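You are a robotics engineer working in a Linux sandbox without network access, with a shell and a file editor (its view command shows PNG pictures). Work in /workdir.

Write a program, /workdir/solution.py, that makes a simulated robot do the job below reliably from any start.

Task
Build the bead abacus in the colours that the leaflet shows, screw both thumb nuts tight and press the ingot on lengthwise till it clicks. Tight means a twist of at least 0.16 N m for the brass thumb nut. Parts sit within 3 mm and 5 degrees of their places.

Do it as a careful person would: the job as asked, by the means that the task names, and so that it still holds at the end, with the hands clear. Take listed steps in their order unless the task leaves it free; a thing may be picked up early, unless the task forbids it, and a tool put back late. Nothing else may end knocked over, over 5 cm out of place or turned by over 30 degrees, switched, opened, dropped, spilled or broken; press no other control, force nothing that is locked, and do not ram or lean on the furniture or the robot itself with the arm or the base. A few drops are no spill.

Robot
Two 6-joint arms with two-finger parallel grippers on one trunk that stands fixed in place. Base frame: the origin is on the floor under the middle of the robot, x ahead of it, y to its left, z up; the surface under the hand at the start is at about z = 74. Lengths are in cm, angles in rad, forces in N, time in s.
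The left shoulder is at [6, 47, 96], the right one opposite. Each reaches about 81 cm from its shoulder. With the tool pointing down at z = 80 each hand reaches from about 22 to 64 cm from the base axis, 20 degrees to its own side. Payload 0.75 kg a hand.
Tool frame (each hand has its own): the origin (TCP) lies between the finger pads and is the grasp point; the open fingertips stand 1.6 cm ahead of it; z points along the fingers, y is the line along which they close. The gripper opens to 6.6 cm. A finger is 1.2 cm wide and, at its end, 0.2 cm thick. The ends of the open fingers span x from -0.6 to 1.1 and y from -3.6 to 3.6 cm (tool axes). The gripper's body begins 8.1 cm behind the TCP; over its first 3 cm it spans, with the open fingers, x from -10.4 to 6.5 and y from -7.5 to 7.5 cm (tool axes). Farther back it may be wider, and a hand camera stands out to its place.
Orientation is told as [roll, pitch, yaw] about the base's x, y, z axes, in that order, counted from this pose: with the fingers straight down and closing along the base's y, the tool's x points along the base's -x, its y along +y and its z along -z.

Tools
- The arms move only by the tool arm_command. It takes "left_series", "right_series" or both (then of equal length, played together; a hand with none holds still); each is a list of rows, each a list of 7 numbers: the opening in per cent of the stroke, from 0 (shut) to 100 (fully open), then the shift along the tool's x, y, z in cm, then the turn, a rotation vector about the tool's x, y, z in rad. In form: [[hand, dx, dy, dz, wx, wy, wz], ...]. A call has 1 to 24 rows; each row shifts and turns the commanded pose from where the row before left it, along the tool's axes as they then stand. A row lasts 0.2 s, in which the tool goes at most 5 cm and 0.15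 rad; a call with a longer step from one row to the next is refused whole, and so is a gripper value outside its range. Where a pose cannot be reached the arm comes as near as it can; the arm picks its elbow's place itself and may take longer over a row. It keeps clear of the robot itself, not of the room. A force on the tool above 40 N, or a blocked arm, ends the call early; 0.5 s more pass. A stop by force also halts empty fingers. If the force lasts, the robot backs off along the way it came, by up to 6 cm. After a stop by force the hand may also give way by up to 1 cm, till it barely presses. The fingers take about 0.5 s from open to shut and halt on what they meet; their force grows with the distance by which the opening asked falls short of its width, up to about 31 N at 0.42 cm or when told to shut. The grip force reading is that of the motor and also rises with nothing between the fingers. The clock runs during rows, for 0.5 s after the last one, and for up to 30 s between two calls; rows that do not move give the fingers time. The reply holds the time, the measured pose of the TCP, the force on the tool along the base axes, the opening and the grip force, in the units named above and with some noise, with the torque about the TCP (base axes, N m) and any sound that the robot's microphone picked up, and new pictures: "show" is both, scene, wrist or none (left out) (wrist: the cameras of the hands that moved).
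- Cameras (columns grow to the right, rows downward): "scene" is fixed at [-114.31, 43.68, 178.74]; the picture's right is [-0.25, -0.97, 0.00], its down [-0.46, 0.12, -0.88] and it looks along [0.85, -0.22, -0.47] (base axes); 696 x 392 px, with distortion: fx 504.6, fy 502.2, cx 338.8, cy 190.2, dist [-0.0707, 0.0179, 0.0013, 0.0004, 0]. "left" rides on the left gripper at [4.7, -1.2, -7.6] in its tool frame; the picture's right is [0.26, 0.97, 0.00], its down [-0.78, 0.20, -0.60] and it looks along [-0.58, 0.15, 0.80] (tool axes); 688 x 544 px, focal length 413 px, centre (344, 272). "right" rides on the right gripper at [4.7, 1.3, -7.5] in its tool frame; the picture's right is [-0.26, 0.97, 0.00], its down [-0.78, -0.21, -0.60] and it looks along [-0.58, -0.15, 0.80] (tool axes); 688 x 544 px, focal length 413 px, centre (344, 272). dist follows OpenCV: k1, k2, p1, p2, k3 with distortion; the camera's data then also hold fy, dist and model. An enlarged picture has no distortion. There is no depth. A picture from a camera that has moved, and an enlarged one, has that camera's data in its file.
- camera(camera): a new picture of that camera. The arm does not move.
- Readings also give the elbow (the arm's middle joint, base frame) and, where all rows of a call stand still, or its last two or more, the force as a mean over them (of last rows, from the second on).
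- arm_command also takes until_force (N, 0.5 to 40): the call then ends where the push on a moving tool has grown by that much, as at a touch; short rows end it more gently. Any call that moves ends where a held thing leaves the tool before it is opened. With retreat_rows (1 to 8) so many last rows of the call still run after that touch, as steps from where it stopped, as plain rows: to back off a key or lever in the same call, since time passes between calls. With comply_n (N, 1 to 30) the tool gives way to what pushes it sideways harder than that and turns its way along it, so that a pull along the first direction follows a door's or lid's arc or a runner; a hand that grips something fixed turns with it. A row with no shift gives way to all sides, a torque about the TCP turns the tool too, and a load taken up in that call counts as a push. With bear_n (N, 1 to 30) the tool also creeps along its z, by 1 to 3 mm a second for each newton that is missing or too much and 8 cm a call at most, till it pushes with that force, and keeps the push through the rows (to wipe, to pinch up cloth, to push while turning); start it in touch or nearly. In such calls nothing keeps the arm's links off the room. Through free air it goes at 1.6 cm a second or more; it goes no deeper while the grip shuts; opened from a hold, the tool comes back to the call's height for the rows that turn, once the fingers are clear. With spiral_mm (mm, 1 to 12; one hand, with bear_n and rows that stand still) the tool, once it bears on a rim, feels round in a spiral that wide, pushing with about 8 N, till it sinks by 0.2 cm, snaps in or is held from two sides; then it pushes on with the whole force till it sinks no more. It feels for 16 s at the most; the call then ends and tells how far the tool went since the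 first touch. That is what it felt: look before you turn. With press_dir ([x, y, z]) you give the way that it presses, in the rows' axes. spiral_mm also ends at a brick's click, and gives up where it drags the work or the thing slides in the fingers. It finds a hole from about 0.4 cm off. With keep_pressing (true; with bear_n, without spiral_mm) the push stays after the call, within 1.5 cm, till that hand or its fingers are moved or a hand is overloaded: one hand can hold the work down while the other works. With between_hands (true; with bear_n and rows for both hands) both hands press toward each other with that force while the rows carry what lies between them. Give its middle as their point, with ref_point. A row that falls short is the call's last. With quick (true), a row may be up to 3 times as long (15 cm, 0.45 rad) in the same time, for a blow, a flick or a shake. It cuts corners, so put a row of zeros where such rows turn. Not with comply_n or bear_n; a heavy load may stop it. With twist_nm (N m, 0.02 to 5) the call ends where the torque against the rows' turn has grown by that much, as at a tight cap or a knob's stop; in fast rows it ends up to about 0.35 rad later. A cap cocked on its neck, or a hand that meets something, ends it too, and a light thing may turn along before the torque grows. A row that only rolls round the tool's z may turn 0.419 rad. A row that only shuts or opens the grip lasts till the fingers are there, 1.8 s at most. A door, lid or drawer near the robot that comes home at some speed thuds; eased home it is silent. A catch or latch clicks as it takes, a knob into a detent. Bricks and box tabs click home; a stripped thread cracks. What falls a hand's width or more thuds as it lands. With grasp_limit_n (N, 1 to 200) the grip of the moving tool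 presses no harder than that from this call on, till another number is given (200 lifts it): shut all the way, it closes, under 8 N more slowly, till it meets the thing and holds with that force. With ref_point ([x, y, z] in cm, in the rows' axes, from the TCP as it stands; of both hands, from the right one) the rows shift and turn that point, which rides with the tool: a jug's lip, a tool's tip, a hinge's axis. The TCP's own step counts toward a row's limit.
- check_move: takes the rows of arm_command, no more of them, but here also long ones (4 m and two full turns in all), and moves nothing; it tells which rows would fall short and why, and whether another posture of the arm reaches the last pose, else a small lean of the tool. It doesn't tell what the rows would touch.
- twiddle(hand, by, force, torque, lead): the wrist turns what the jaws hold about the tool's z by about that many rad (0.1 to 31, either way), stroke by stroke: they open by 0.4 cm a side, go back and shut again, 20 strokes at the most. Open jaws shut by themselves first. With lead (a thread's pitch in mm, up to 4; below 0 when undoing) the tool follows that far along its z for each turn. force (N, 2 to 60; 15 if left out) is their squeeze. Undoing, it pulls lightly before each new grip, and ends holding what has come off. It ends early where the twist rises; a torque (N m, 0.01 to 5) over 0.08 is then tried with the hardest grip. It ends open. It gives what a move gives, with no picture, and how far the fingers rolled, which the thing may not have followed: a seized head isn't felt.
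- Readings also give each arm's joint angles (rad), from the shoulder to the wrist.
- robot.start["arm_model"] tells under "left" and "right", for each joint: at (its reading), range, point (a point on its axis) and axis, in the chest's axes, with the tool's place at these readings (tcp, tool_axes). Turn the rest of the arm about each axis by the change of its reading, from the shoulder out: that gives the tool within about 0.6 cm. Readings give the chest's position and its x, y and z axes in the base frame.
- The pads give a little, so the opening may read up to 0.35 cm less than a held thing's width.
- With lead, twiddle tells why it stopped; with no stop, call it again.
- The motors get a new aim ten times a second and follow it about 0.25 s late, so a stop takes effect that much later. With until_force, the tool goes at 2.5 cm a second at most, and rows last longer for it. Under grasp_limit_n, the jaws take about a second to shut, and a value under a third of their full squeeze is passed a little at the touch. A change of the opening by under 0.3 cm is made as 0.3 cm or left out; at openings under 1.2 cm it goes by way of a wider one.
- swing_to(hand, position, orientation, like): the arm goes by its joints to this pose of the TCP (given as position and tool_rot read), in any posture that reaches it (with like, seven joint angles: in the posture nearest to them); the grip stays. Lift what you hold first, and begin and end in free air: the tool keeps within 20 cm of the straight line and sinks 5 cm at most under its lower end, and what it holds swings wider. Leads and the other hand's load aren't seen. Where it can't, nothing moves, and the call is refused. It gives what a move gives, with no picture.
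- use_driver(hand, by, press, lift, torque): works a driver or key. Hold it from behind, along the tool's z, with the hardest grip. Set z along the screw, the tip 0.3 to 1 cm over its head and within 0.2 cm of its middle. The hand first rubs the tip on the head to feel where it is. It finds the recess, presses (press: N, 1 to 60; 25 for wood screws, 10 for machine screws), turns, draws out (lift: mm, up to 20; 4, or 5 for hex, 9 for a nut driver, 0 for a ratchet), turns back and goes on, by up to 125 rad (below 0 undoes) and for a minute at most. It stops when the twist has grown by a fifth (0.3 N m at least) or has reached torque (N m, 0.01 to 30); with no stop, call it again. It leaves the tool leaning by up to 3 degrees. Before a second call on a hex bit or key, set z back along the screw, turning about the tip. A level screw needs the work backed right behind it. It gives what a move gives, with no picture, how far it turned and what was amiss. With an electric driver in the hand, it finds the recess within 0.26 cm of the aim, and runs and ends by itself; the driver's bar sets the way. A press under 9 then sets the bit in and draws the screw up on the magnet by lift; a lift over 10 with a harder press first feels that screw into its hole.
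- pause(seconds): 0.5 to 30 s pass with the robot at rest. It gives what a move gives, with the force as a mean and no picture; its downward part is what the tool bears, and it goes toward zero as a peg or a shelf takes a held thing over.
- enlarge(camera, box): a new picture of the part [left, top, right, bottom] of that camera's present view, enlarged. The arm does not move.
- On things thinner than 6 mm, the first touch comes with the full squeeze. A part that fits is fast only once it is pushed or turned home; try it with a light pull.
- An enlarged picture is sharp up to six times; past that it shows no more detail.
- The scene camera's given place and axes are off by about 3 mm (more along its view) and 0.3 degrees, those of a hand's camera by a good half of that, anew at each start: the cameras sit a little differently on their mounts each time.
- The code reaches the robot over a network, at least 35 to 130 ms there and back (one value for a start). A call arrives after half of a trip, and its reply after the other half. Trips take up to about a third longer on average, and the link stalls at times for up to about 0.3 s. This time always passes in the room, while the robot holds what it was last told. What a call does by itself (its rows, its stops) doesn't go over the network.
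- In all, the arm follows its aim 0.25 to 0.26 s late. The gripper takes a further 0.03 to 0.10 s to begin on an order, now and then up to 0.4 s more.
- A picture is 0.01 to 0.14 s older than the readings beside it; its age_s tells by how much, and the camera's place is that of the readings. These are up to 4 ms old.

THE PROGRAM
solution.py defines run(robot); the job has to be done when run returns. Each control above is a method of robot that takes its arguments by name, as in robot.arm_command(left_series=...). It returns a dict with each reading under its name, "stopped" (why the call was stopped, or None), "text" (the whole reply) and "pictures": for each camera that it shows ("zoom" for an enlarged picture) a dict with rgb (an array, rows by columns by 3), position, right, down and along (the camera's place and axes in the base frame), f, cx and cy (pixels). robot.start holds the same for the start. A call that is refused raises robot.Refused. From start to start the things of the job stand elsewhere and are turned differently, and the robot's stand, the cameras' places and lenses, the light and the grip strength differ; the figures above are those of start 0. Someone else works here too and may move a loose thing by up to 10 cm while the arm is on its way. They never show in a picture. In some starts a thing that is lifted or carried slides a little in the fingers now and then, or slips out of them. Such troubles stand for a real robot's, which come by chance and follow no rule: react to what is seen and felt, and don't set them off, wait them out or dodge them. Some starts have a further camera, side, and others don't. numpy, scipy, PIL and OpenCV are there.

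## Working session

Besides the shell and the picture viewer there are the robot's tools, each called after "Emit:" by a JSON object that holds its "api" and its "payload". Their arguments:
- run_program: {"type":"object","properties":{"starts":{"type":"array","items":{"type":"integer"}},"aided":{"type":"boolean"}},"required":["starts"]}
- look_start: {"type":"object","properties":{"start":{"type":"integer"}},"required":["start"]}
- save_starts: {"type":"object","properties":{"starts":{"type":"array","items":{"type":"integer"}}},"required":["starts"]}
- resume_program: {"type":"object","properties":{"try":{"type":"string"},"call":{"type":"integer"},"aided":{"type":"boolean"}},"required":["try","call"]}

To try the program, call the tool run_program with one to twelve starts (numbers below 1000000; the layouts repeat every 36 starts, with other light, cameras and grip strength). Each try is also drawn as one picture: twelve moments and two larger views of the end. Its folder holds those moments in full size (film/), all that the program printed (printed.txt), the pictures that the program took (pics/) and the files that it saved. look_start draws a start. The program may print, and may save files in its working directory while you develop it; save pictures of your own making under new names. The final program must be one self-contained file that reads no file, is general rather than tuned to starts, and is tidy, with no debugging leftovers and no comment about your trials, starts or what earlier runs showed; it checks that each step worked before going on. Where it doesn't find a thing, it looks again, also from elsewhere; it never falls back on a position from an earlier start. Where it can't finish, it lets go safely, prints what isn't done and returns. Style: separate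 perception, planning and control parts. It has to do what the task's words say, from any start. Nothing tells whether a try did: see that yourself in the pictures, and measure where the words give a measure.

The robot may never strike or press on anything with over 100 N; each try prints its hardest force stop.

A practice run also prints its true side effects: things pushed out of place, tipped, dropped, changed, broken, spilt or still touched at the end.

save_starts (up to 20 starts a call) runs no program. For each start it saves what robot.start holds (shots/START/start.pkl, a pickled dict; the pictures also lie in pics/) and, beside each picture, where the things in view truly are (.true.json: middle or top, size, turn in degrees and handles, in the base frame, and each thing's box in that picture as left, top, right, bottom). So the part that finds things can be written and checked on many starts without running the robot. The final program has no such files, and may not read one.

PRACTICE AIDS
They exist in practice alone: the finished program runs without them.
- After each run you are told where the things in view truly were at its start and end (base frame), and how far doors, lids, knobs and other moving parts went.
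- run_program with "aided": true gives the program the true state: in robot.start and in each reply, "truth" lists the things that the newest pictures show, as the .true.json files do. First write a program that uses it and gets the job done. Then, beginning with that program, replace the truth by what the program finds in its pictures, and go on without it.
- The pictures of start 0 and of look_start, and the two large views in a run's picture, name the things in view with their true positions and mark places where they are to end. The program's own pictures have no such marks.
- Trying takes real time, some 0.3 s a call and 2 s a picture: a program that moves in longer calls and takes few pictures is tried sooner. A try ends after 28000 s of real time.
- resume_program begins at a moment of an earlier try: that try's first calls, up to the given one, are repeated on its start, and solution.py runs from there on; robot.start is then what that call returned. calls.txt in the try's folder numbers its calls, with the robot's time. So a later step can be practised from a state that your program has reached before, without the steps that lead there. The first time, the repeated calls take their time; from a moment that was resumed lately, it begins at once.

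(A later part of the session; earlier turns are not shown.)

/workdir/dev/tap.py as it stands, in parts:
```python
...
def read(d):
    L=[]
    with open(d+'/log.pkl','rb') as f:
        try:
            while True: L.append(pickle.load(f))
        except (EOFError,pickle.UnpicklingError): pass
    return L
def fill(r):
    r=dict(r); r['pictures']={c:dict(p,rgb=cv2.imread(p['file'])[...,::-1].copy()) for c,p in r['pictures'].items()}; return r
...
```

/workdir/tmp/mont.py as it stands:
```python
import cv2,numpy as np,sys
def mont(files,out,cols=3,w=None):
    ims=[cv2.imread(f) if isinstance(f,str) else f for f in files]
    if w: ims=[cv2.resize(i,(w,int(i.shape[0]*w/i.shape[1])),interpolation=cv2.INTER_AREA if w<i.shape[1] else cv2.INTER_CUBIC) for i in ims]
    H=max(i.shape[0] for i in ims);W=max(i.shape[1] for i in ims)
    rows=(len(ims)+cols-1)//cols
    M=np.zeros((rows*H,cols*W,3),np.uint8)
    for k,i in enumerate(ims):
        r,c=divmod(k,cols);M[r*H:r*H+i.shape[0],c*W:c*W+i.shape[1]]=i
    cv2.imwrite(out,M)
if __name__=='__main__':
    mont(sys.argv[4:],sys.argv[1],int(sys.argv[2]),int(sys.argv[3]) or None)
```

```bash
cd /workdir && cat src/a_head.py src/b_geometry.py src/c_shapes.py
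```

```text
"""Builds the bead abacus with two soft arms and their hand cameras.

Lengths are in cm, angles in rad, forces in N. The file has five parts: geometry,
the kit's shapes, perception, planning, control; the job itself comes last.
"""
from dataclasses import dataclass, field

import cv2
import numpy as np
from numpy.linalg import inv, norm
from scipy import ndimage
from scipy.optimize import least_squares
from scipy.spatial import ConvexHull
from scipy.spatial.transform import Rotation

rad = np.radians
# ---------------------------------------------------------------- geometry

DOWN = np.diag([-1.0, 1.0, -1.0])       # tool axes with the fingers straight down
UP = np.array([0.0, 0.0, 1.0])


def rotation(vector):
    return cv2.Rodrigues(np.asarray(vector, float))[0]


def rotation_vector(matrix):
    return Rotation.from_matrix(matrix).as_rotvec()


def about(axis, angle):
    """Rotations about the x, y or z axis (0, 1, 2); takes an array of angles too."""
    angle = np.asarray(angle, float)
    i, j = (axis + 1) % 3, (axis + 2) % 3
    R = np.zeros(angle.shape + (3, 3))
    R[..., axis, axis] = 1
    R[..., i, i] = R[..., j, j] = np.cos(angle)
    R[..., j, i] = np.sin(angle)
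    R[..., i, j] = -np.sin(angle)
    return R


def pose(position=(0, 0, 0), R=np.eye(3)):
    position, R = np.asarray(position, float), np.asarray(R, float)
    T = np.zeros(np.broadcast_shapes(position.shape[:-1], R.shape[:-2]) + (4, 4))
    T[..., :3, :3], T[..., :3, 3], T[..., 3, 3] = R, position, 1
    return T


def upright(x, y, z, yaw=0.0):
    return pose([x, y, z], about(2, yaw))


def shifted(T, shift):
    return pose(T[..., :3, 3] + shift, T[..., :3, :3])


def apply(T, points):
    return np.asarray(points, float) @ np.swapaxes(T[..., :3, :3], -1, -2) + (
        T[:3, 3] if T.ndim == 2 else T[..., None, :3, 3])


def yaw_of(T):
    return np.arctan2(T[1, 0], T[0, 0])


def lean_of(T):
    """Angle between a frame's z axis and the vertical, whichever way up."""
    return np.arccos(min(abs(T[2, 2]), 1.0))


def wrap(angle, period=2 * np.pi):
    return (angle + period / 2) % period - period / 2


def tool_axes(heading, tilt=0.0, roll=0.0):
    """Fingers down, their tips swung out towards `heading` by `tilt`, then rolled."""
    return about(2, heading) @ about(1, -np.asarray(tilt)) @ DOWN @ about(2, roll)


class Kinematics:
    """Closed-form model of one arm: waist, shoulder, elbow and a three-joint wrist."""
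    UPPER = np.array([5.955, 0.0, 30.0])
    FOREARM = 30.0
    HAND = 19.975
    JOINTS = [0, 1, 3, 4, 5, 6]         # the readings hold one unused entry

    def __init__(self, start, side):
        model = start["arm_model"][side]
        self.shoulder = np.add(start["chest position"], model["point"][1])
        mirror = np.sign(model["axis"][0][2])
        self.signs = np.array([mirror, 1, 1, mirror, 1, mirror])
        self.low, self.high = np.array(model["range"])[self.JOINTS].T

    def links(self, q):
        """Elbow position, wrist position and tool pose."""
        a = np.moveaxis(q * self.signs, -1, 0)
        R = about(2, a[0]) @ about(1, a[1])
        elbow = self.shoulder + R @ self.UPPER
        R = R @ about(1, a[2])
        wrist = elbow + R[..., 2] * self.FOREARM
        R = R @ about(2, a[3]) @ about(1, a[4]) @ about(2, a[5])
        return elbow, wrist, pose(wrist + R[..., 2] * self.HAND, R)

    def forward(self, q):
        return self.links(q)[2]

    def inverse(self, T):
        """Joint angles with the elbow up and the wrist bent down; NaN out of reach."""
        d = T[..., :3, 3] - self.HAND * T[..., :3, 2] - self.shoulder
        span, upper, fore = np.linalg.norm(d, axis=-1), np.linalg.norm(self.UPPER), self.FOREARM
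        with np.errstate(invalid="ignore"):
            line = np.arccos(d[..., 2] / span)
            first = line - np.arccos((upper**2 + span**2 - fore**2) / (2 * upper * span))
            second = line + np.arccos((fore**2 + span**2 - upper**2) / (2 * fore * span))
        waist = np.arctan2(d[..., 1], d[..., 0])
        lift = first - np.arctan2(self.UPPER[0], self.UPPER[2])
        M = np.swapaxes(about(2, waist) @ about(1, second), -1, -2) @ T[..., :3, :3]
        return self.signs * np.stack([
            waist, lift, second - lift, np.arctan2(M[..., 1, 2], M[..., 0, 2]),
            np.arccos(np.clip(M[..., 2, 2], -1, 1)), np.arctan2(M[..., 2, 1], -M[..., 2, 0])], -1)

    def jacobian(self, q, point=(0, 0, 0)):
        """Shift of a point of the tool (cm) and turn of the tool (rad) per rad of each joint."""
        step = 1e-5
        T, moved = self.forward(q), self.forward(q + step * np.eye(6))
        shift = (moved - T)[:, :3] @ np.append(point, 1)
        return np.hstack([shift, rotation_vector(moved[:, :3, :3] @ T[:3, :3].T)]).T / step

    def comfortable(self, q):
        """Well inside the joint ranges, with the elbow and the wrist not stretched out."""
        inside = ((q > self.low + 0.15) & (q < self.high - 0.15)).all(-1)
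        return inside & (q[..., 2] > 0.55) & (q[..., 4] > 0.35) & (np.abs(q[..., 3]) < 1.3)
# ---------------------------------------------------------------- the kit's shapes
# Every part has its origin in the middle of its underside and its length along x.


class Solid:
    """A convex body, given by its corners."""

    def __init__(self, corners):
        self.corners = np.asarray(corners, float)
        planes = ConvexHull(self.corners).equations
        self.planes = planes[np.unique(planes.round(3), axis=0, return_index=True)[1]]

    def hides(self, eye, points, margin=0.0):
        """Whether the body, grown by `margin`, lies between the eye and each point."""
        normal = self.planes[:, :3]
        outside = normal @ eye + self.planes[:, 3] - margin
        rate = (points - eye) @ normal.T
        with np.errstate(divide="ignore", invalid="ignore"):
            cut = -outside / rate
        enter = np.where(rate < 0, cut, 0).max(1)
        leave = np.where(rate >= 0, cut, 1).min(1)
        return np.maximum(enter, 0) < np.minimum(leave, 0.995)


@dataclass
class Shape:
    """Convex bodies, and closed lines on upward faces (holes, rims) that show as edges."""
    solids: list
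    rims: list = field(default_factory=list)


def circle(radius, z, x=0.0, count=24):
    angle = np.arange(count) * 2 * np.pi / count
    return np.stack([x + radius * np.cos(angle), radius * np.sin(angle), np.full(count, z)], 1)


def turned(profile, x=0.0, count=24):
    return Solid(np.vstack([circle(radius, z, x, count) for radius, z in profile]))


def rectangle(length, width, z):
    return np.array([[i * length / 2, j * width / 2, z]
                     for i, j in ((1, 1), (-1, 1), (-1, -1), (1, -1))])


def bar_shape(length, width, height, holes):
    top = rectangle(length, width, height)
    return Shape([Solid(np.vstack([rectangle(length, width, 0), top]))],
                 [circle(radius, height, x) for x, radius in holes])


RODS = (-4.4, 0.0, 4.4)
POSTS = (-8.3, 8.3)
PIN_TOP = {-8.3: 17.4, -4.4: 16.4, 0.0: 17.4, 4.4: 16.4, 8.3: 17.4}
FOOT_SIZE = (20.5, 7.5, 2.4)
BEAM_SEAT, RAIL_SEAT, RAIL_TOP = 10.6, 15.2, 16.6
LEAFLET_SIZE = (42.0, 19.3, 26.5)
FULL_OPENING = 6.6

COLOURS = ("red", "green", "white", "yellow")
BARS = ("beam", "rail")
SIZE = {"nut": (2.3, 2.3, 2.2), "ingot": (4.0, 2.6, 2.4), "foot": FOOT_SIZE,
        "beam": (19.6, 2.7, 1.2), "rail": (20.5, 3.0, 1.4),
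        **{colour: (2.8, 2.8, 1.6) for colour in COLOURS}}


def bead_shape(R=1.39, a=.85, b=1.2, zb=.12, zc=.45, hole=.35):
    side = [(a, 0.0), (b, zb), (R, zc)]
    return Shape([turned(side + [(radius, 1.6 - z) for radius, z in side], count=32)],
                 [circle(hole, 1.45)])


def nut_shape(R=1.14, h=1.35, r1=.98, z1=1.8, r2=.55, z2=2.1):
    return Shape([turned([(R, 0.0), (R, h), (r1, z1), (r2, z2), (0.05, 2.2)])])


def ingot_shape(A=1.97, B=1.3, z0=1.55, dz=.8, r0=.95, r1=1.05, h=1.1):
    rim = circle(1.0, 0.0, count=32)
    rim = rim * [A, B, 0] + (z0 + dz * rim[:, :1] ** 2) * UP
    return Shape([Solid(np.vstack([rim, circle(r1, h)])), turned([(r0, 0.0), (r1, h)])])


def foot_shape(r=.28, tip=.15, cone=.3, rs=.3, rp=.62, rw=1.05):
    base = Solid(np.vstack([rectangle(*FOOT_SIZE[:2], 0), rectangle(*FOOT_SIZE)]))
    solids = [base]
    for x in RODS:
        top = PIN_TOP[x]
        solids.append(turned([(r, FOOT_SIZE[2]), (r, top - cone), (tip, top)], x, 16))
    for x in POSTS:
        top = PIN_TOP[x]
        solids += [turned([(rw, FOOT_SIZE[2]), (rw, BEAM_SEAT)], x),
                   turned([(rp, BEAM_SEAT), (rp, RAIL_SEAT - .15), (rp - .12, RAIL_SEAT)], x),
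                   turned([(rs, RAIL_SEAT), (rs, top - 0.2), (tip, top)], x, 16)]
    return Shape(solids)


SHAPES = {"nut": nut_shape(), "ingot": ingot_shape(), "foot": foot_shape(),
          "beam": bar_shape(*SIZE["beam"], [(x, 0.36) for x in RODS] + [(x, 0.7) for x in POSTS]),
          "rail": bar_shape(*SIZE["rail"], [(x, 0.36) for x in RODS + POSTS]),
          **dict.fromkeys(COLOURS, bead_shape())}


def finger_shape(opening):
    """Both fingers in the tool frame."""
    corners = np.array([[0.85, -0.015, 1.53], [-0.15, -0.015, 1.53], [0.756, 0.195, 1.755],
                        [-2.707, 0.696, -5.5], [-2.707, 2.5, -5.5],
                        [2.236, 3.291, -5.5], [2.236, 0.5, -5.5]]) + [0, opening / 2, 0]
    return Shape([Solid(corners), Solid(corners * [1, -1, 1])])
```

```bash
cd /workdir && cat src/d_view.py src/h_arm.py dev/load.py dev/tap.py solution.py | grep -v '^$' | head -700
```

```text
# ---------------------------------------------------------------- perception: pictures
def camera_frame(picture):
    left, _, right = np.linalg.svd(np.stack([picture[k] for k in ("right", "down", "along")], 1))
    return pose(picture["position"], left @ right)
class View:
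    """A picture with the pose of the camera that took it."""
    def __init__(self, picture, frame, blockers=()):
        self.rgb = cv2.GaussianBlur(picture["rgb"].astype(np.float32), (0, 0), 0.8)
        self.focal = picture["f"]
        self.centre = np.array([picture["cx"], picture["cy"]]) - 0.5
        self.size = np.array(self.rgb.shape[1::-1])
        self.frame = frame
        self.blockers = list(blockers)      # (shape, pose) of what stands in the way
    @property
    def eye(self):
        return self.frame[:3, 3]
    def project(self, points):
        local = (points - self.eye) @ self.frame[:3, :3]
        return local[..., :2] / np.maximum(local[..., 2:], 0.5) * self.focal + self.centre
    def ray(self, pixels):
        flat = (np.asarray(pixels, float) - self.centre) / self.focal
        return np.concatenate([flat, np.ones_like(flat[..., :1])], -1) @ self.frame[:3, :3].T
    def on_level(self, pixels, z):
        ray = self.ray(pixels)
        return self.eye + ray * (z - self.eye[2]) / np.minimum(ray[..., 2:], -1e-3)
    def inside(self, pixels, border=1):
        return ((pixels >= border) & (pixels < self.size - 1 - border)).all(-1)
    def sample(self, image, pixels):
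        """Image values at a two-dimensional array of pixel positions."""
        return cv2.remap(image, pixels.astype(np.float32), None, cv2.INTER_LINEAR,
                         borderMode=cv2.BORDER_REPLICATE)
    def hidden(self, points, bodies, margin=0.1):
        result = np.zeros(len(points), bool)
        for shape, T in bodies:
            back = inv(T)
            eye, local = apply(back, self.eye), apply(back, points)
            for solid in shape.solids:
                result |= solid.hides(eye, local, margin)
        return result
def trace(view, corners, spacing):
    """Evenly spaced points on a closed line, with the line's normals in the picture."""
    pixels = view.project(corners)
    step = np.roll(pixels, -1, 0) - pixels
    length = norm(step, axis=1) + 1e-9
    reach = np.append(0, np.cumsum(length))
    count = int(np.clip(reach[-1] / spacing, 12, 400))
    along = (np.arange(count) + 0.5) * reach[-1] / count
    k = np.searchsorted(reach, along) - 1
    share = (along - reach[k]) / length[k]
    depth = np.maximum((corners - view.eye) @ view.frame[:3, 2], 0.5)
    share = share * depth[k] / (share * depth[k] + (1 - share) * np.roll(depth, -1)[k])
    points = corners[k] + share[:, None] * (np.roll(corners, -1, 0) - corners)[k]
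    return points, (step[:, ::-1] * [1, -1] / length[:, None])[k]
def visible_edges(view, shape, T, blockers=(), spacing=4):
    """Points on the edges of a shape that the view should show, and their normals."""
    lines = [(apply(T, rim), None) for rim in shape.rims]
    for solid in shape.solids:
        corners = apply(T, solid.corners)
        hull = cv2.convexHull(view.project(corners).astype(np.float32), returnPoints=False)
        lines.append((corners[hull.ravel()], solid))
    traces = [trace(view, corners, spacing) for corners, _ in lines]
    points, normals = (np.vstack(column) for column in zip(*traces))
    owner = np.concatenate([[i] * len(t[0]) for i, t in enumerate(traces)])
    keep = view.inside(view.project(points), 4)
    points, normals, owner = points[keep], normals[keep], owner[keep]
    hidden = view.hidden(points, view.blockers + list(blockers))
    back = inv(T)
    eye, local = apply(back, view.eye), apply(back, points)
    for i, (_, solid) in enumerate(lines):
        if solid is not None and len(shape.solids) > 1:
            hidden |= (owner != i) & solid.hides(eye, local)
    return points[~hidden], normals[~hidden]
def find_edges(view, pixels, normals, spread):
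    """Along each normal: how far off the likeliest edge lies, and its contrast."""
    offsets = np.arange(-np.ceil(2.5 * spread) - 1.5, np.ceil(2.5 * spread) + 1.6, 0.5)
    places = pixels[:, None] + normals[:, None] * offsets[:, None]
    side = normals[:, None, ::-1] * [1, -1]
    profile = sum(view.sample(view.rgb, places + shift * side) for shift in (-1.5, 0, 1.5)) / 3
    step = profile[:, 2:] - profile[:, :-2]
    step -= 0.5 * step.mean(-1, keepdims=True)
    contrast = norm(step, axis=-1) / (profile.mean((1, 2))[:, None] + 25)
    before, peak, after = contrast[:, :-2], contrast[:, 1:-1], contrast[:, 2:]
    offsets = offsets[2:-2]
    peak = peak * ((peak >= before) & (peak >= after))
    best = (np.sqrt(peak) * np.exp(-0.25 * (offsets / spread) ** 2)).argmax(1)
    before, peak, after = (a[np.arange(len(best)), best] for a in (before, peak, after))
    bend = np.minimum(before - 2 * peak + after, -1e-6)
    return offsets[best] + np.clip(0.25 * (before - after) / bend, -0.25, 0.25), peak
@dataclass
class Fit:
    pose: np.ndarray
    support: float = 0.0        # share of the expected edges that were found in place
    count: int = 0              # how many edge points were in view
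def fit_pose(view, shape, expected, freedom, start=None, blockers=(), spread=5.0):
    """Moves a shape till its edges lie on those of the picture.
    `freedom` gives the likely error of `expected`: three shifts and three turns, base axes.
    """
    T = expected if start is None else start
    stiffness = 1 / np.maximum(freedom, 1e-4) ** 2
    for spread in np.append(np.geomspace(max(spread, 1.2), 1.2, 5), [1.0, 1.0]):
        points, normals = visible_edges(view, shape, T, blockers)
        if len(points) < 10:
            return Fit(T)
        pixels = view.project(points)
        miss, contrast = find_edges(view, pixels, normals, spread)
        arm = points - T[:3, 3]
        motions = [np.broadcast_to(axis, arm.shape) for axis in np.eye(3)]
        motions += [np.cross(axis, arm) for axis in np.eye(3)]
        slope = np.stack([((view.project(points + 1e-4 * motion) - pixels) * normals).sum(1) / 1e-4
                          for motion in motions], 1)
        drift = np.append(T[:3, 3] - expected[:3, 3],
                          rotation_vector(T[:3, :3] @ expected[:3, :3].T))
        trust = 0.3 * contrast**2 / (contrast**2 + 0.04**2)
        step = np.zeros(6)
        for _ in range(4):
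            weight = trust / (1 + ((miss - slope @ step) / spread) ** 2) ** 2
            step = np.linalg.solve((slope.T * weight) @ slope + np.diag(stiffness),
                                   (slope.T * weight) @ miss - stiffness * drift)
        T = pose(T[:3, 3] + step[:3], rotation(step[3:]) @ T[:3, :3])
    found = (np.abs(miss - slope @ step) < 1.3) & (contrast > 0.03)
    return Fit(T, found.mean(), len(found))
# ---------------------------------------------------------------- control: one arm
class Setback(Exception):
    """A step did not go as it should; it may be tried again after a fresh look."""
class Arm:
    """Drives one arm by its joints, allowing for their offsets, sag and friction."""
    PLAY = np.array([0.004, 0.012, 0.007, 0.0015, 0.002, 0.004])    # half the friction band
    LEARNING = np.array([0.7, 0.9, 0.7, 0.3, 0.3, 0.3])
    STIFFNESS = np.array([130.0, 260.0, 230.0, 60.0, 80.0, 15.0])   # N m per rad
    ROW_SHIFT, ROW_TURN = 4.4, 0.135
    def __init__(self, robot, side):
        self.robot, self.side = robot, side
        self.sign = 1 if side == "left" else -1
        self.model = Kinematics(robot.start, side)
        self.reply = robot.start
        self.offsets = np.zeros(6)          # true joint angles minus their readings
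        self.sag = np.array([0.0, -0.018, -0.01, 0.0, 0.0, 0.0])
        self.command = self.reading + self.sag
        self.opening = FULL_OPENING
        self.told_mount = inv(self.told_pose) @ camera_frame(robot.start["pictures"][side])
        self.mount = self.told_mount        # the camera in the tool frame
        self.sounds = ""
    @property
    def told_pose(self):
        R = Rotation.from_euler("xyz", self.reply[self.side + "_tool_rot"]).as_matrix()
        return pose(self.reply[self.side + "_position"], R @ DOWN)
    @property
    def reading(self):
        listed = np.array(self.reply[self.side + "_joint angles"])[Kinematics.JOINTS]
        return self._joints_at(self.told_pose, listed)
    def _joints_at(self, T, about_these):
        exact = self.model.inverse(T)
        return exact if np.all(np.abs(exact - about_these) < 0.05) else about_these
    @property
    def q(self):
        return self.reading + self.offsets
    @property
    def pose(self):
        return self.model.forward(self.q)
    @property
    def width(self):
        return self.reply[self.side + "_gripper_width"]
    @property
    def push(self):
        """How hard the tool is pushed upward."""
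        return self.reply.get(self.side + "_mean force", self.reply[self.side + "_wrist_force"])[2]
    @property
    def twist(self):
        """The torque on the tool about the vertical."""
        return self.reply[self.side + "_moment"][2]
    def _call(self, name, **arguments):
        try:
            self.reply = getattr(self.robot, name)(**arguments)
        except self.robot.Refused as refusal:
            raise Setback(f"the {self.side} arm refused a move: {refusal}") from None
        self.sounds += "".join(line for line in self.reply["text"].splitlines()
                               if line.startswith("heard"))
        if self.reply["stopped"]:
            self.command = self.reading
        return self.reply["stopped"]
    def _send(self, steps, **options):
        """Plays rows of [shift, turn]; returns why they were stopped, if they were."""
        percent = float(np.clip(100 * self.opening / FULL_OPENING, 0, 100))
        rows = [[percent, *map(float, step)] for step in steps]
        for first in range(0, len(rows), 24):
            stop = self._call("arm_command", **{self.side + "_series": rows[first:first + 24]},
                              **options)
            if stop:
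                return stop
        return None
    def _steps(self, start, end, speed):
        """Rows that take the commanded joints evenly from start to end, easing in and out."""
        def between(shares):
            T = self.model.forward(start + np.outer(shares, end - start))
            step = inv(T[:-1]) @ T[1:]
            return np.hstack([step[:, :3, 3], rotation_vector(step[:, :3, :3])])
        probe = between(np.linspace(0, 1, 17))
        rows = 16 / speed * max(norm(probe[:, :3], axis=1).max() / self.ROW_SHIFT,
                                norm(probe[:, 3:], axis=1).max() / self.ROW_TURN)
        sizes = [1.0] if rows < 0.4 else [0.5, *[1.0] * int(np.ceil(max(rows - 1.3, 0))), 0.55, 0.25]
        return list(between(np.append(0, np.cumsum(sizes)) / np.sum(sizes)))
    def _drive(self, commands, speed, rest=1):
        steps = []
        for command in commands:
            steps += self._steps(self.command, command, speed)
            self.command = command
        stop = self._send(steps + [np.zeros(6)] * rest)
        if stop:
            raise Setback(f"the {self.side} arm was stopped: {stop}")
    def follow(self, path, speed=1.0, rest=1):
        """Goes through joint angles in turn, and learns how far the arm trails its command."""
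        before, commands = self.q, []
        previous, command = before, self.command
        for q in path:
            way = np.sign(q - previous) * (np.abs(q - previous) > 0.0015)
            command = np.where(way != 0, q - self.offsets + self.sag + self.PLAY * way, command)
            commands.append(command)
            before, previous = previous, q
        self._drive(commands, speed, rest)
        if abs(self.push) < 5 or speed > 0.5:
            moved = (self.q - before) * way > 0.001
            surprise = np.where(moved, command - self.reading - self.PLAY * way - self.sag, 0.002 * way)
            self.sag = self.sag + np.where(moved, self.LEARNING, 1.0) * surprise
    def swing(self, q):
        """A move by the robot's own planner, which also puts the command beyond doubt."""
        command = q - self.offsets + self.sag
        T = self.model.forward(command)
        stop = self._call("swing_to", hand=self.side, position=T[:3, 3].tolist(),
                          orientation=Rotation.from_matrix(T[:3, :3] @ DOWN).as_euler("xyz").tolist(),
                          like=np.insert(command, 2, 0.0).tolist())
        if stop:
            raise Setback(f"the {self.side} arm was stopped: {stop}")
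        self.command = command
    def snapshot(self):
        """A picture from this hand with the joint readings that belong to it."""
        picture = self.robot.camera(camera=self.side)["pictures"][self.side]
        return picture, self._joints_at(camera_frame(picture) @ inv(self.told_mount), self.reading)
import glob,types,sys,pickle,numpy as np
np.set_printoptions(precision=2,suppress=True,linewidth=170)
def source(): return '\n\n'.join(open(f).read() for f in sorted(glob.glob('/workdir/src/*.py')))
def load(g=None):
    m=types.ModuleType('sol'); sys.modules['sol']=m
    for f in sorted(glob.glob('/workdir/src/*.py')): exec(compile(open(f).read(),f,'exec'),m.__dict__)
    if g is not None: g.update({k:v for k,v in m.__dict__.items() if not k.startswith('__')})
    return m
sys.path.insert(0,'/workdir/tmp')
from mont import mont
import cv2
def overlay(S,view,items,gamma=.65,crop=None,scale=1,text=''):
    im=(255*(np.clip(view.rgb,0,255)/255)**gamma).astype(np.uint8)[...,::-1].copy(); o=np.zeros(2)
    if crop is not None:
        c,r=crop; M=np.array([[scale,0,r*scale-c[0]*scale],[0,scale,r*scale-c[1]*scale]],float); im=cv2.warpAffine(im,M,(int(2*r*scale),int(2*r*scale)),flags=cv2.INTER_CUBIC); o=M[:,2]
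    elif scale!=1: im=cv2.warpAffine(im,np.array([[scale,0,0],[0,scale,0.]]),tuple((view.size*scale).astype(int)))
    for it in items:
        P,N=S.visible_edges(view,it[0],it[1],it[2] if len(it)>2 else ())
        if not len(P): continue
        uv=view.project(P); m,c=S.find_edges(view,uv,N,1.)
        for p,ok in zip(uv*scale+o,(abs(m)<1.3)&(c>.03)): cv2.circle(im,tuple(np.round(p*8).astype(int)),6,(255,80,0) if ok else (255,0,255),-1,cv2.LINE_AA,3)
    cv2.putText(im,text,(3,14),0,.5,(255,255,255),1); return im
def shapefit(S,make,x0,cases,sig=None,iters=6,sp0=3):
    """cases: (view,T,freedom,blockers,args); alternates pose fits with shape steps (joint GN via Schur)"""
    x=np.array(x0,float); x0=x.copy(); Ts=[c[1] for c in cases]; sig=np.full(len(x),.2) if sig is None else np.array(sig)
    for it in range(iters):
        H=np.diag(1/sig**2); g=-(x-x0)/sig**2; sp=max(1,sp0*.6**it); sup=[]
        for i,(v,T0,fr,bl,args) in enumerate(cases):
            sh=make(*args,*x); f=S.fit_pose(v,sh,T0,fr,start=Ts[i],blockers=bl,spread=sp); T=Ts[i]=f.pose; sup.append(f.support)
            P,N=S.visible_edges(v,sh,T,bl); uv=v.project(P); m,c=S.find_edges(v,uv,N,sp); w=.3*c**2/(c**2+.04**2)/(1+(m/sp)**2)**2
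            def verts(s): return np.vstack([q.corners for q in s.solids]+list(s.rims))
            V=S.apply(T,verts(sh)); segs=[]; o=0
            for r in [q.corners for q in sh.solids]:
                h=cv2.convexHull(v.project(V[o:o+len(r)]).astype(np.float32),returnPoints=False).ravel()+o; segs+=list(zip(h,np.roll(h,-1))); o+=len(r)
            for r in sh.rims: h=np.arange(len(r))+o; segs+=list(zip(h,np.roll(h,-1))); o+=len(r)
            a,b=np.array(segs).T; D=V[b]-V[a]; t=np.clip(((P[:,None]-V[a])*D).sum(-1)/((D*D).sum(-1)+1e-12),0,1); k=np.linalg.norm(V[a]+t[...,None]*D-P[:,None],axis=-1).argmin(1); t=t[np.arange(len(P)),k][:,None]; a,b=a[k],b[k]
            Js=[]
            for j in range(len(x)):
                y=x.copy(); y[j]+=1e-3; dV=S.apply(T,verts(make(*args,*y)))-V; Js.append(((v.project(P+dV[a]*(1-t)+dV[b]*t)-uv)*N).sum(1)/1e-3)
            arm=P-T[:3,3]; Jp=np.stack([((v.project(P+1e-4*mo)-uv)*N).sum(1)/1e-4 for mo in [np.broadcast_to(e,arm.shape) for e in np.eye(3)]+[np.cross(e,arm) for e in np.eye(3)]],1); Js=np.stack(Js,1)
            st=1/np.maximum(fr,1e-4)**2; dr=np.r_[T[:3,3]-T0[:3,3],S.rotation_vector(T[:3,:3]@T0[:3,:3].T)]
            A=(Jp.T*w)@Jp+np.diag(st); B=(Jp.T*w)@Js; gp=(Jp.T*w)@m-st*dr
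            H+=(Js.T*w)@Js-B.T@np.linalg.solve(A,B); g+=(Js.T*w)@m-B.T@np.linalg.solve(A,gp)
        x+=np.linalg.solve(H,g)
    print('shape',np.round(x,3).tolist(),'sd',np.round(np.sqrt(np.diag(np.linalg.inv(H))),3).tolist(),'support %.2f'%np.mean(sup)); return x,Ts
MOUNT={'left':([4.712,-1.226,-7.635],[-.5438,-.4184,1.264]),'right':([4.701,1.2635,-7.494],[-.4482,-.5825,1.7589])}
"""dev only: logs every call; can replay a logged try first"""
import pickle,cv2,os,numpy as np,time
class Refused(Exception): pass
def read(d):
    L=[]
    with open(d+'/log.pkl','rb') as f:
        try:
            while True: L.append(pickle.load(f))
        except (EOFError,pickle.UnpicklingError): pass
    return L
def fill(r):
    r=dict(r); r['pictures']={c:dict(p,rgb=cv2.imread(p['file'])[...,::-1].copy()) for c,p in r['pictures'].items()}; return r
class End(BaseException): pass
class Tap:
    def __init__(s,robot,replay=None,upto=10**9,log=True):
        s.robot=robot; s.n=0; s.Refused=robot.Refused if robot else Refused; s.old=read(replay)[:upto+1] if replay else []; s.f=open('log.pkl','wb') if log else None; s.last=None; s.diverged=None
        s.start=s._do('start',{})
    def _do(s,name,k):
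        if s.n<len(s.old):
            e=s.old[s.n]
            if e[0]!=name: raise End(f'replay diverged at {s.n}: {e[0]} vs {name}')
            r=e[2] if isinstance(e[2],str) else fill(e[2])
        elif s.robot is None: raise End('log ended')
        else:
            try: r=s.robot.start if name=='start' else getattr(s.robot,name)(**k)
            except s.Refused as x: r=str(x)
            d=r
            if not isinstance(r,str):
                d=dict(r); d['pictures']={}
                for c,p in r['pictures'].items():
                    fn=os.path.abspath(f'im{s.n:04d}_{c}.png'); cv2.imwrite(fn,p['rgb'][...,::-1],[cv2.IMWRITE_PNG_COMPRESSION,1]); d['pictures'][c]={**{a:b for a,b in p.items() if a!='rgb'},'file':fn}
            e=(name,k,d)
        if s.f: pickle.dump(e,s.f); s.f.flush()
        s.n+=1; s.last=r
        if isinstance(r,str): raise s.Refused(r)
        return r
    def __getattr__(s,name): return lambda **k:s._do(name,k)
import sys; sys.path.insert(0,'/workdir/dev')
from load import *; load(globals())
from tap import Tap
SURVEY=[(29,16,106,-8,-19,6),(33,38,108,19,-25,34),(55,30,113,106,-40,15),(51,45,104,-75,-25,25),(37,39,111,-105,-27,1),(24,36,108,-72,-22,0)]
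def run(robot):
    robot=Tap(robot); arms=[Arm(robot,h) for h in ('left','right')]
    Q=lambda a,x,y,z,h,t,r:a.model.inverse(pose([x,a.sign*y,z],tool_axes(rad(a.sign*h),rad(t),rad(a.sign*r))))
    for a in arms: a.swing(Q(a,30,45,104,-30,0,0))
    for a in arms:
        for p in SURVEY: a.follow([Q(a,*p)],rest=2); a.snapshot()
        a.follow([Q(a,33,14,106,-25,20,0)],rest=2); a.snapshot()
        a.follow([Q(a,30,45,104,-30,0,0)])
```

```bash
cd /workdir && cat tmp/mont.py; ls runs/015_start39; cat > tmp/v1.py <<'E'
import sys; sys.path.insert(0,'/workdir/dev')
from load import *; from tap import *
for st in (39,71):
    L=read(f'runs/015_start{st}')
    ims=[]
    for n,k,r in L:
        if n=='camera':
            p=fill(r)['pictures'][k['camera']]; ims.append(cv2.resize(p['rgb'][...,::-1],None,fx=.7,fy=.7,interpolation=cv2.INTER_AREA))
    mont(ims,f'tmp/m{st}.png',4)
r=L[0][2]; print([k for k in r]); print(r['truth'][:3]); print({k:v for k,v in r['pictures']['scene'].items()})
print(r['pictures'].keys())
E
python tmp/v1.py
```

```text
import cv2,numpy as np,sys
def mont(files,out,cols=3,w=None):
    ims=[cv2.imread(f) if isinstance(f,str) else f for f in files]
    if w: ims=[cv2.resize(i,(w,int(i.shape[0]*w/i.shape[1])),interpolation=cv2.INTER_AREA if w<i.shape[1] else cv2.INTER_CUBIC) for i in ims]
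    H=max(i.shape[0] for i in ims);W=max(i.shape[1] for i in ims)
    rows=(len(ims)+cols-1)//cols
    M=np.zeros((rows*H,cols*W,3),np.uint8)
    for k,i in enumerate(ims):
        r,c=divmod(k,cols);M[r*H:r*H+i.shape[0],c*W:c*W+i.shape[1]]=i
    cv2.imwrite(out,M)
if __name__=='__main__':
    mont(sys.argv[4:],sys.argv[1],int(sys.argv[2]),int(sys.argv[3]) or None)
calls.txt
film
film.png
im0000_left.png
im0000_right.png
im0000_scene.png
im0004_left.png
im0006_left.png
im0008_left.png
im0011_left.png
im0013_left.png
im0015_left.png
im0017_left.png
im0020_right.png
im0022_right.png
im0024_right.png
im0027_right.png
im0029_right.png
im0031_right.png
im0033_right.png
log.pkl
pics
printed.txt
solution.py
['stopped', 'text', 'time_s', 'left_position', 'left_tool_rot', 'left_wrist_force', 'left_moment', 'left_gripper_width', 'left_grasp_force', 'left_joint angles', 'left_elbow', 'right_position', 'right_tool_rot', 'right_wrist_force', 'right_moment', 'right_gripper_width', 'right_grasp_force', 'right_joint angles', 'right_elbow', 'chest position', 'chest axes', 'truth', 'pictures', 'arm_model']
[{'name': 'abacus foot', 'centre': [36.6, -14.6, 82.7], 'size': [20.5, 7.5, 17.4], 'yaw': 177.0, 'tilt': 0, 'foot_top_z': [74.0, 91.4]}, {'name': 'abacus bead', 'centre': [50.7, 4.4, 74.8], 'size': [2.9, 2.9, 1.6], 'yaw': 119.0, 'tilt': 0, 'foot_top_z': [74.0, 75.6]}, {'name': 'abacus bead', 'centre': [32.4, 25.7, 74.8], 'size': [2.9, 2.9, 1.6], 'yaw': 84.0, 'tilt': 0, 'foot_top_z': [74.0, 75.6]}]
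{'position': array([-26.23,  94.09, 207.72]), 'right': array([-0.9 , -0.43,  0.  ]), 'down': array([-0.23,  0.49, -0.84]), 'along': array([ 0.36, -0.76, -0.54]), 'f': 300.4, 'cx': 338.8, 'cy': 190.2, 'fy': 299.0, 'dist': array([-0.07,  0.02,  0.  ,  0.  ,  0.  ]), 'model': 'radial', 'age_s': 0.109, 'file': '/workdir/runs/015_start71/im0000_scene.png'}
dict_keys(['scene', 'right', 'left', 'side'])
```

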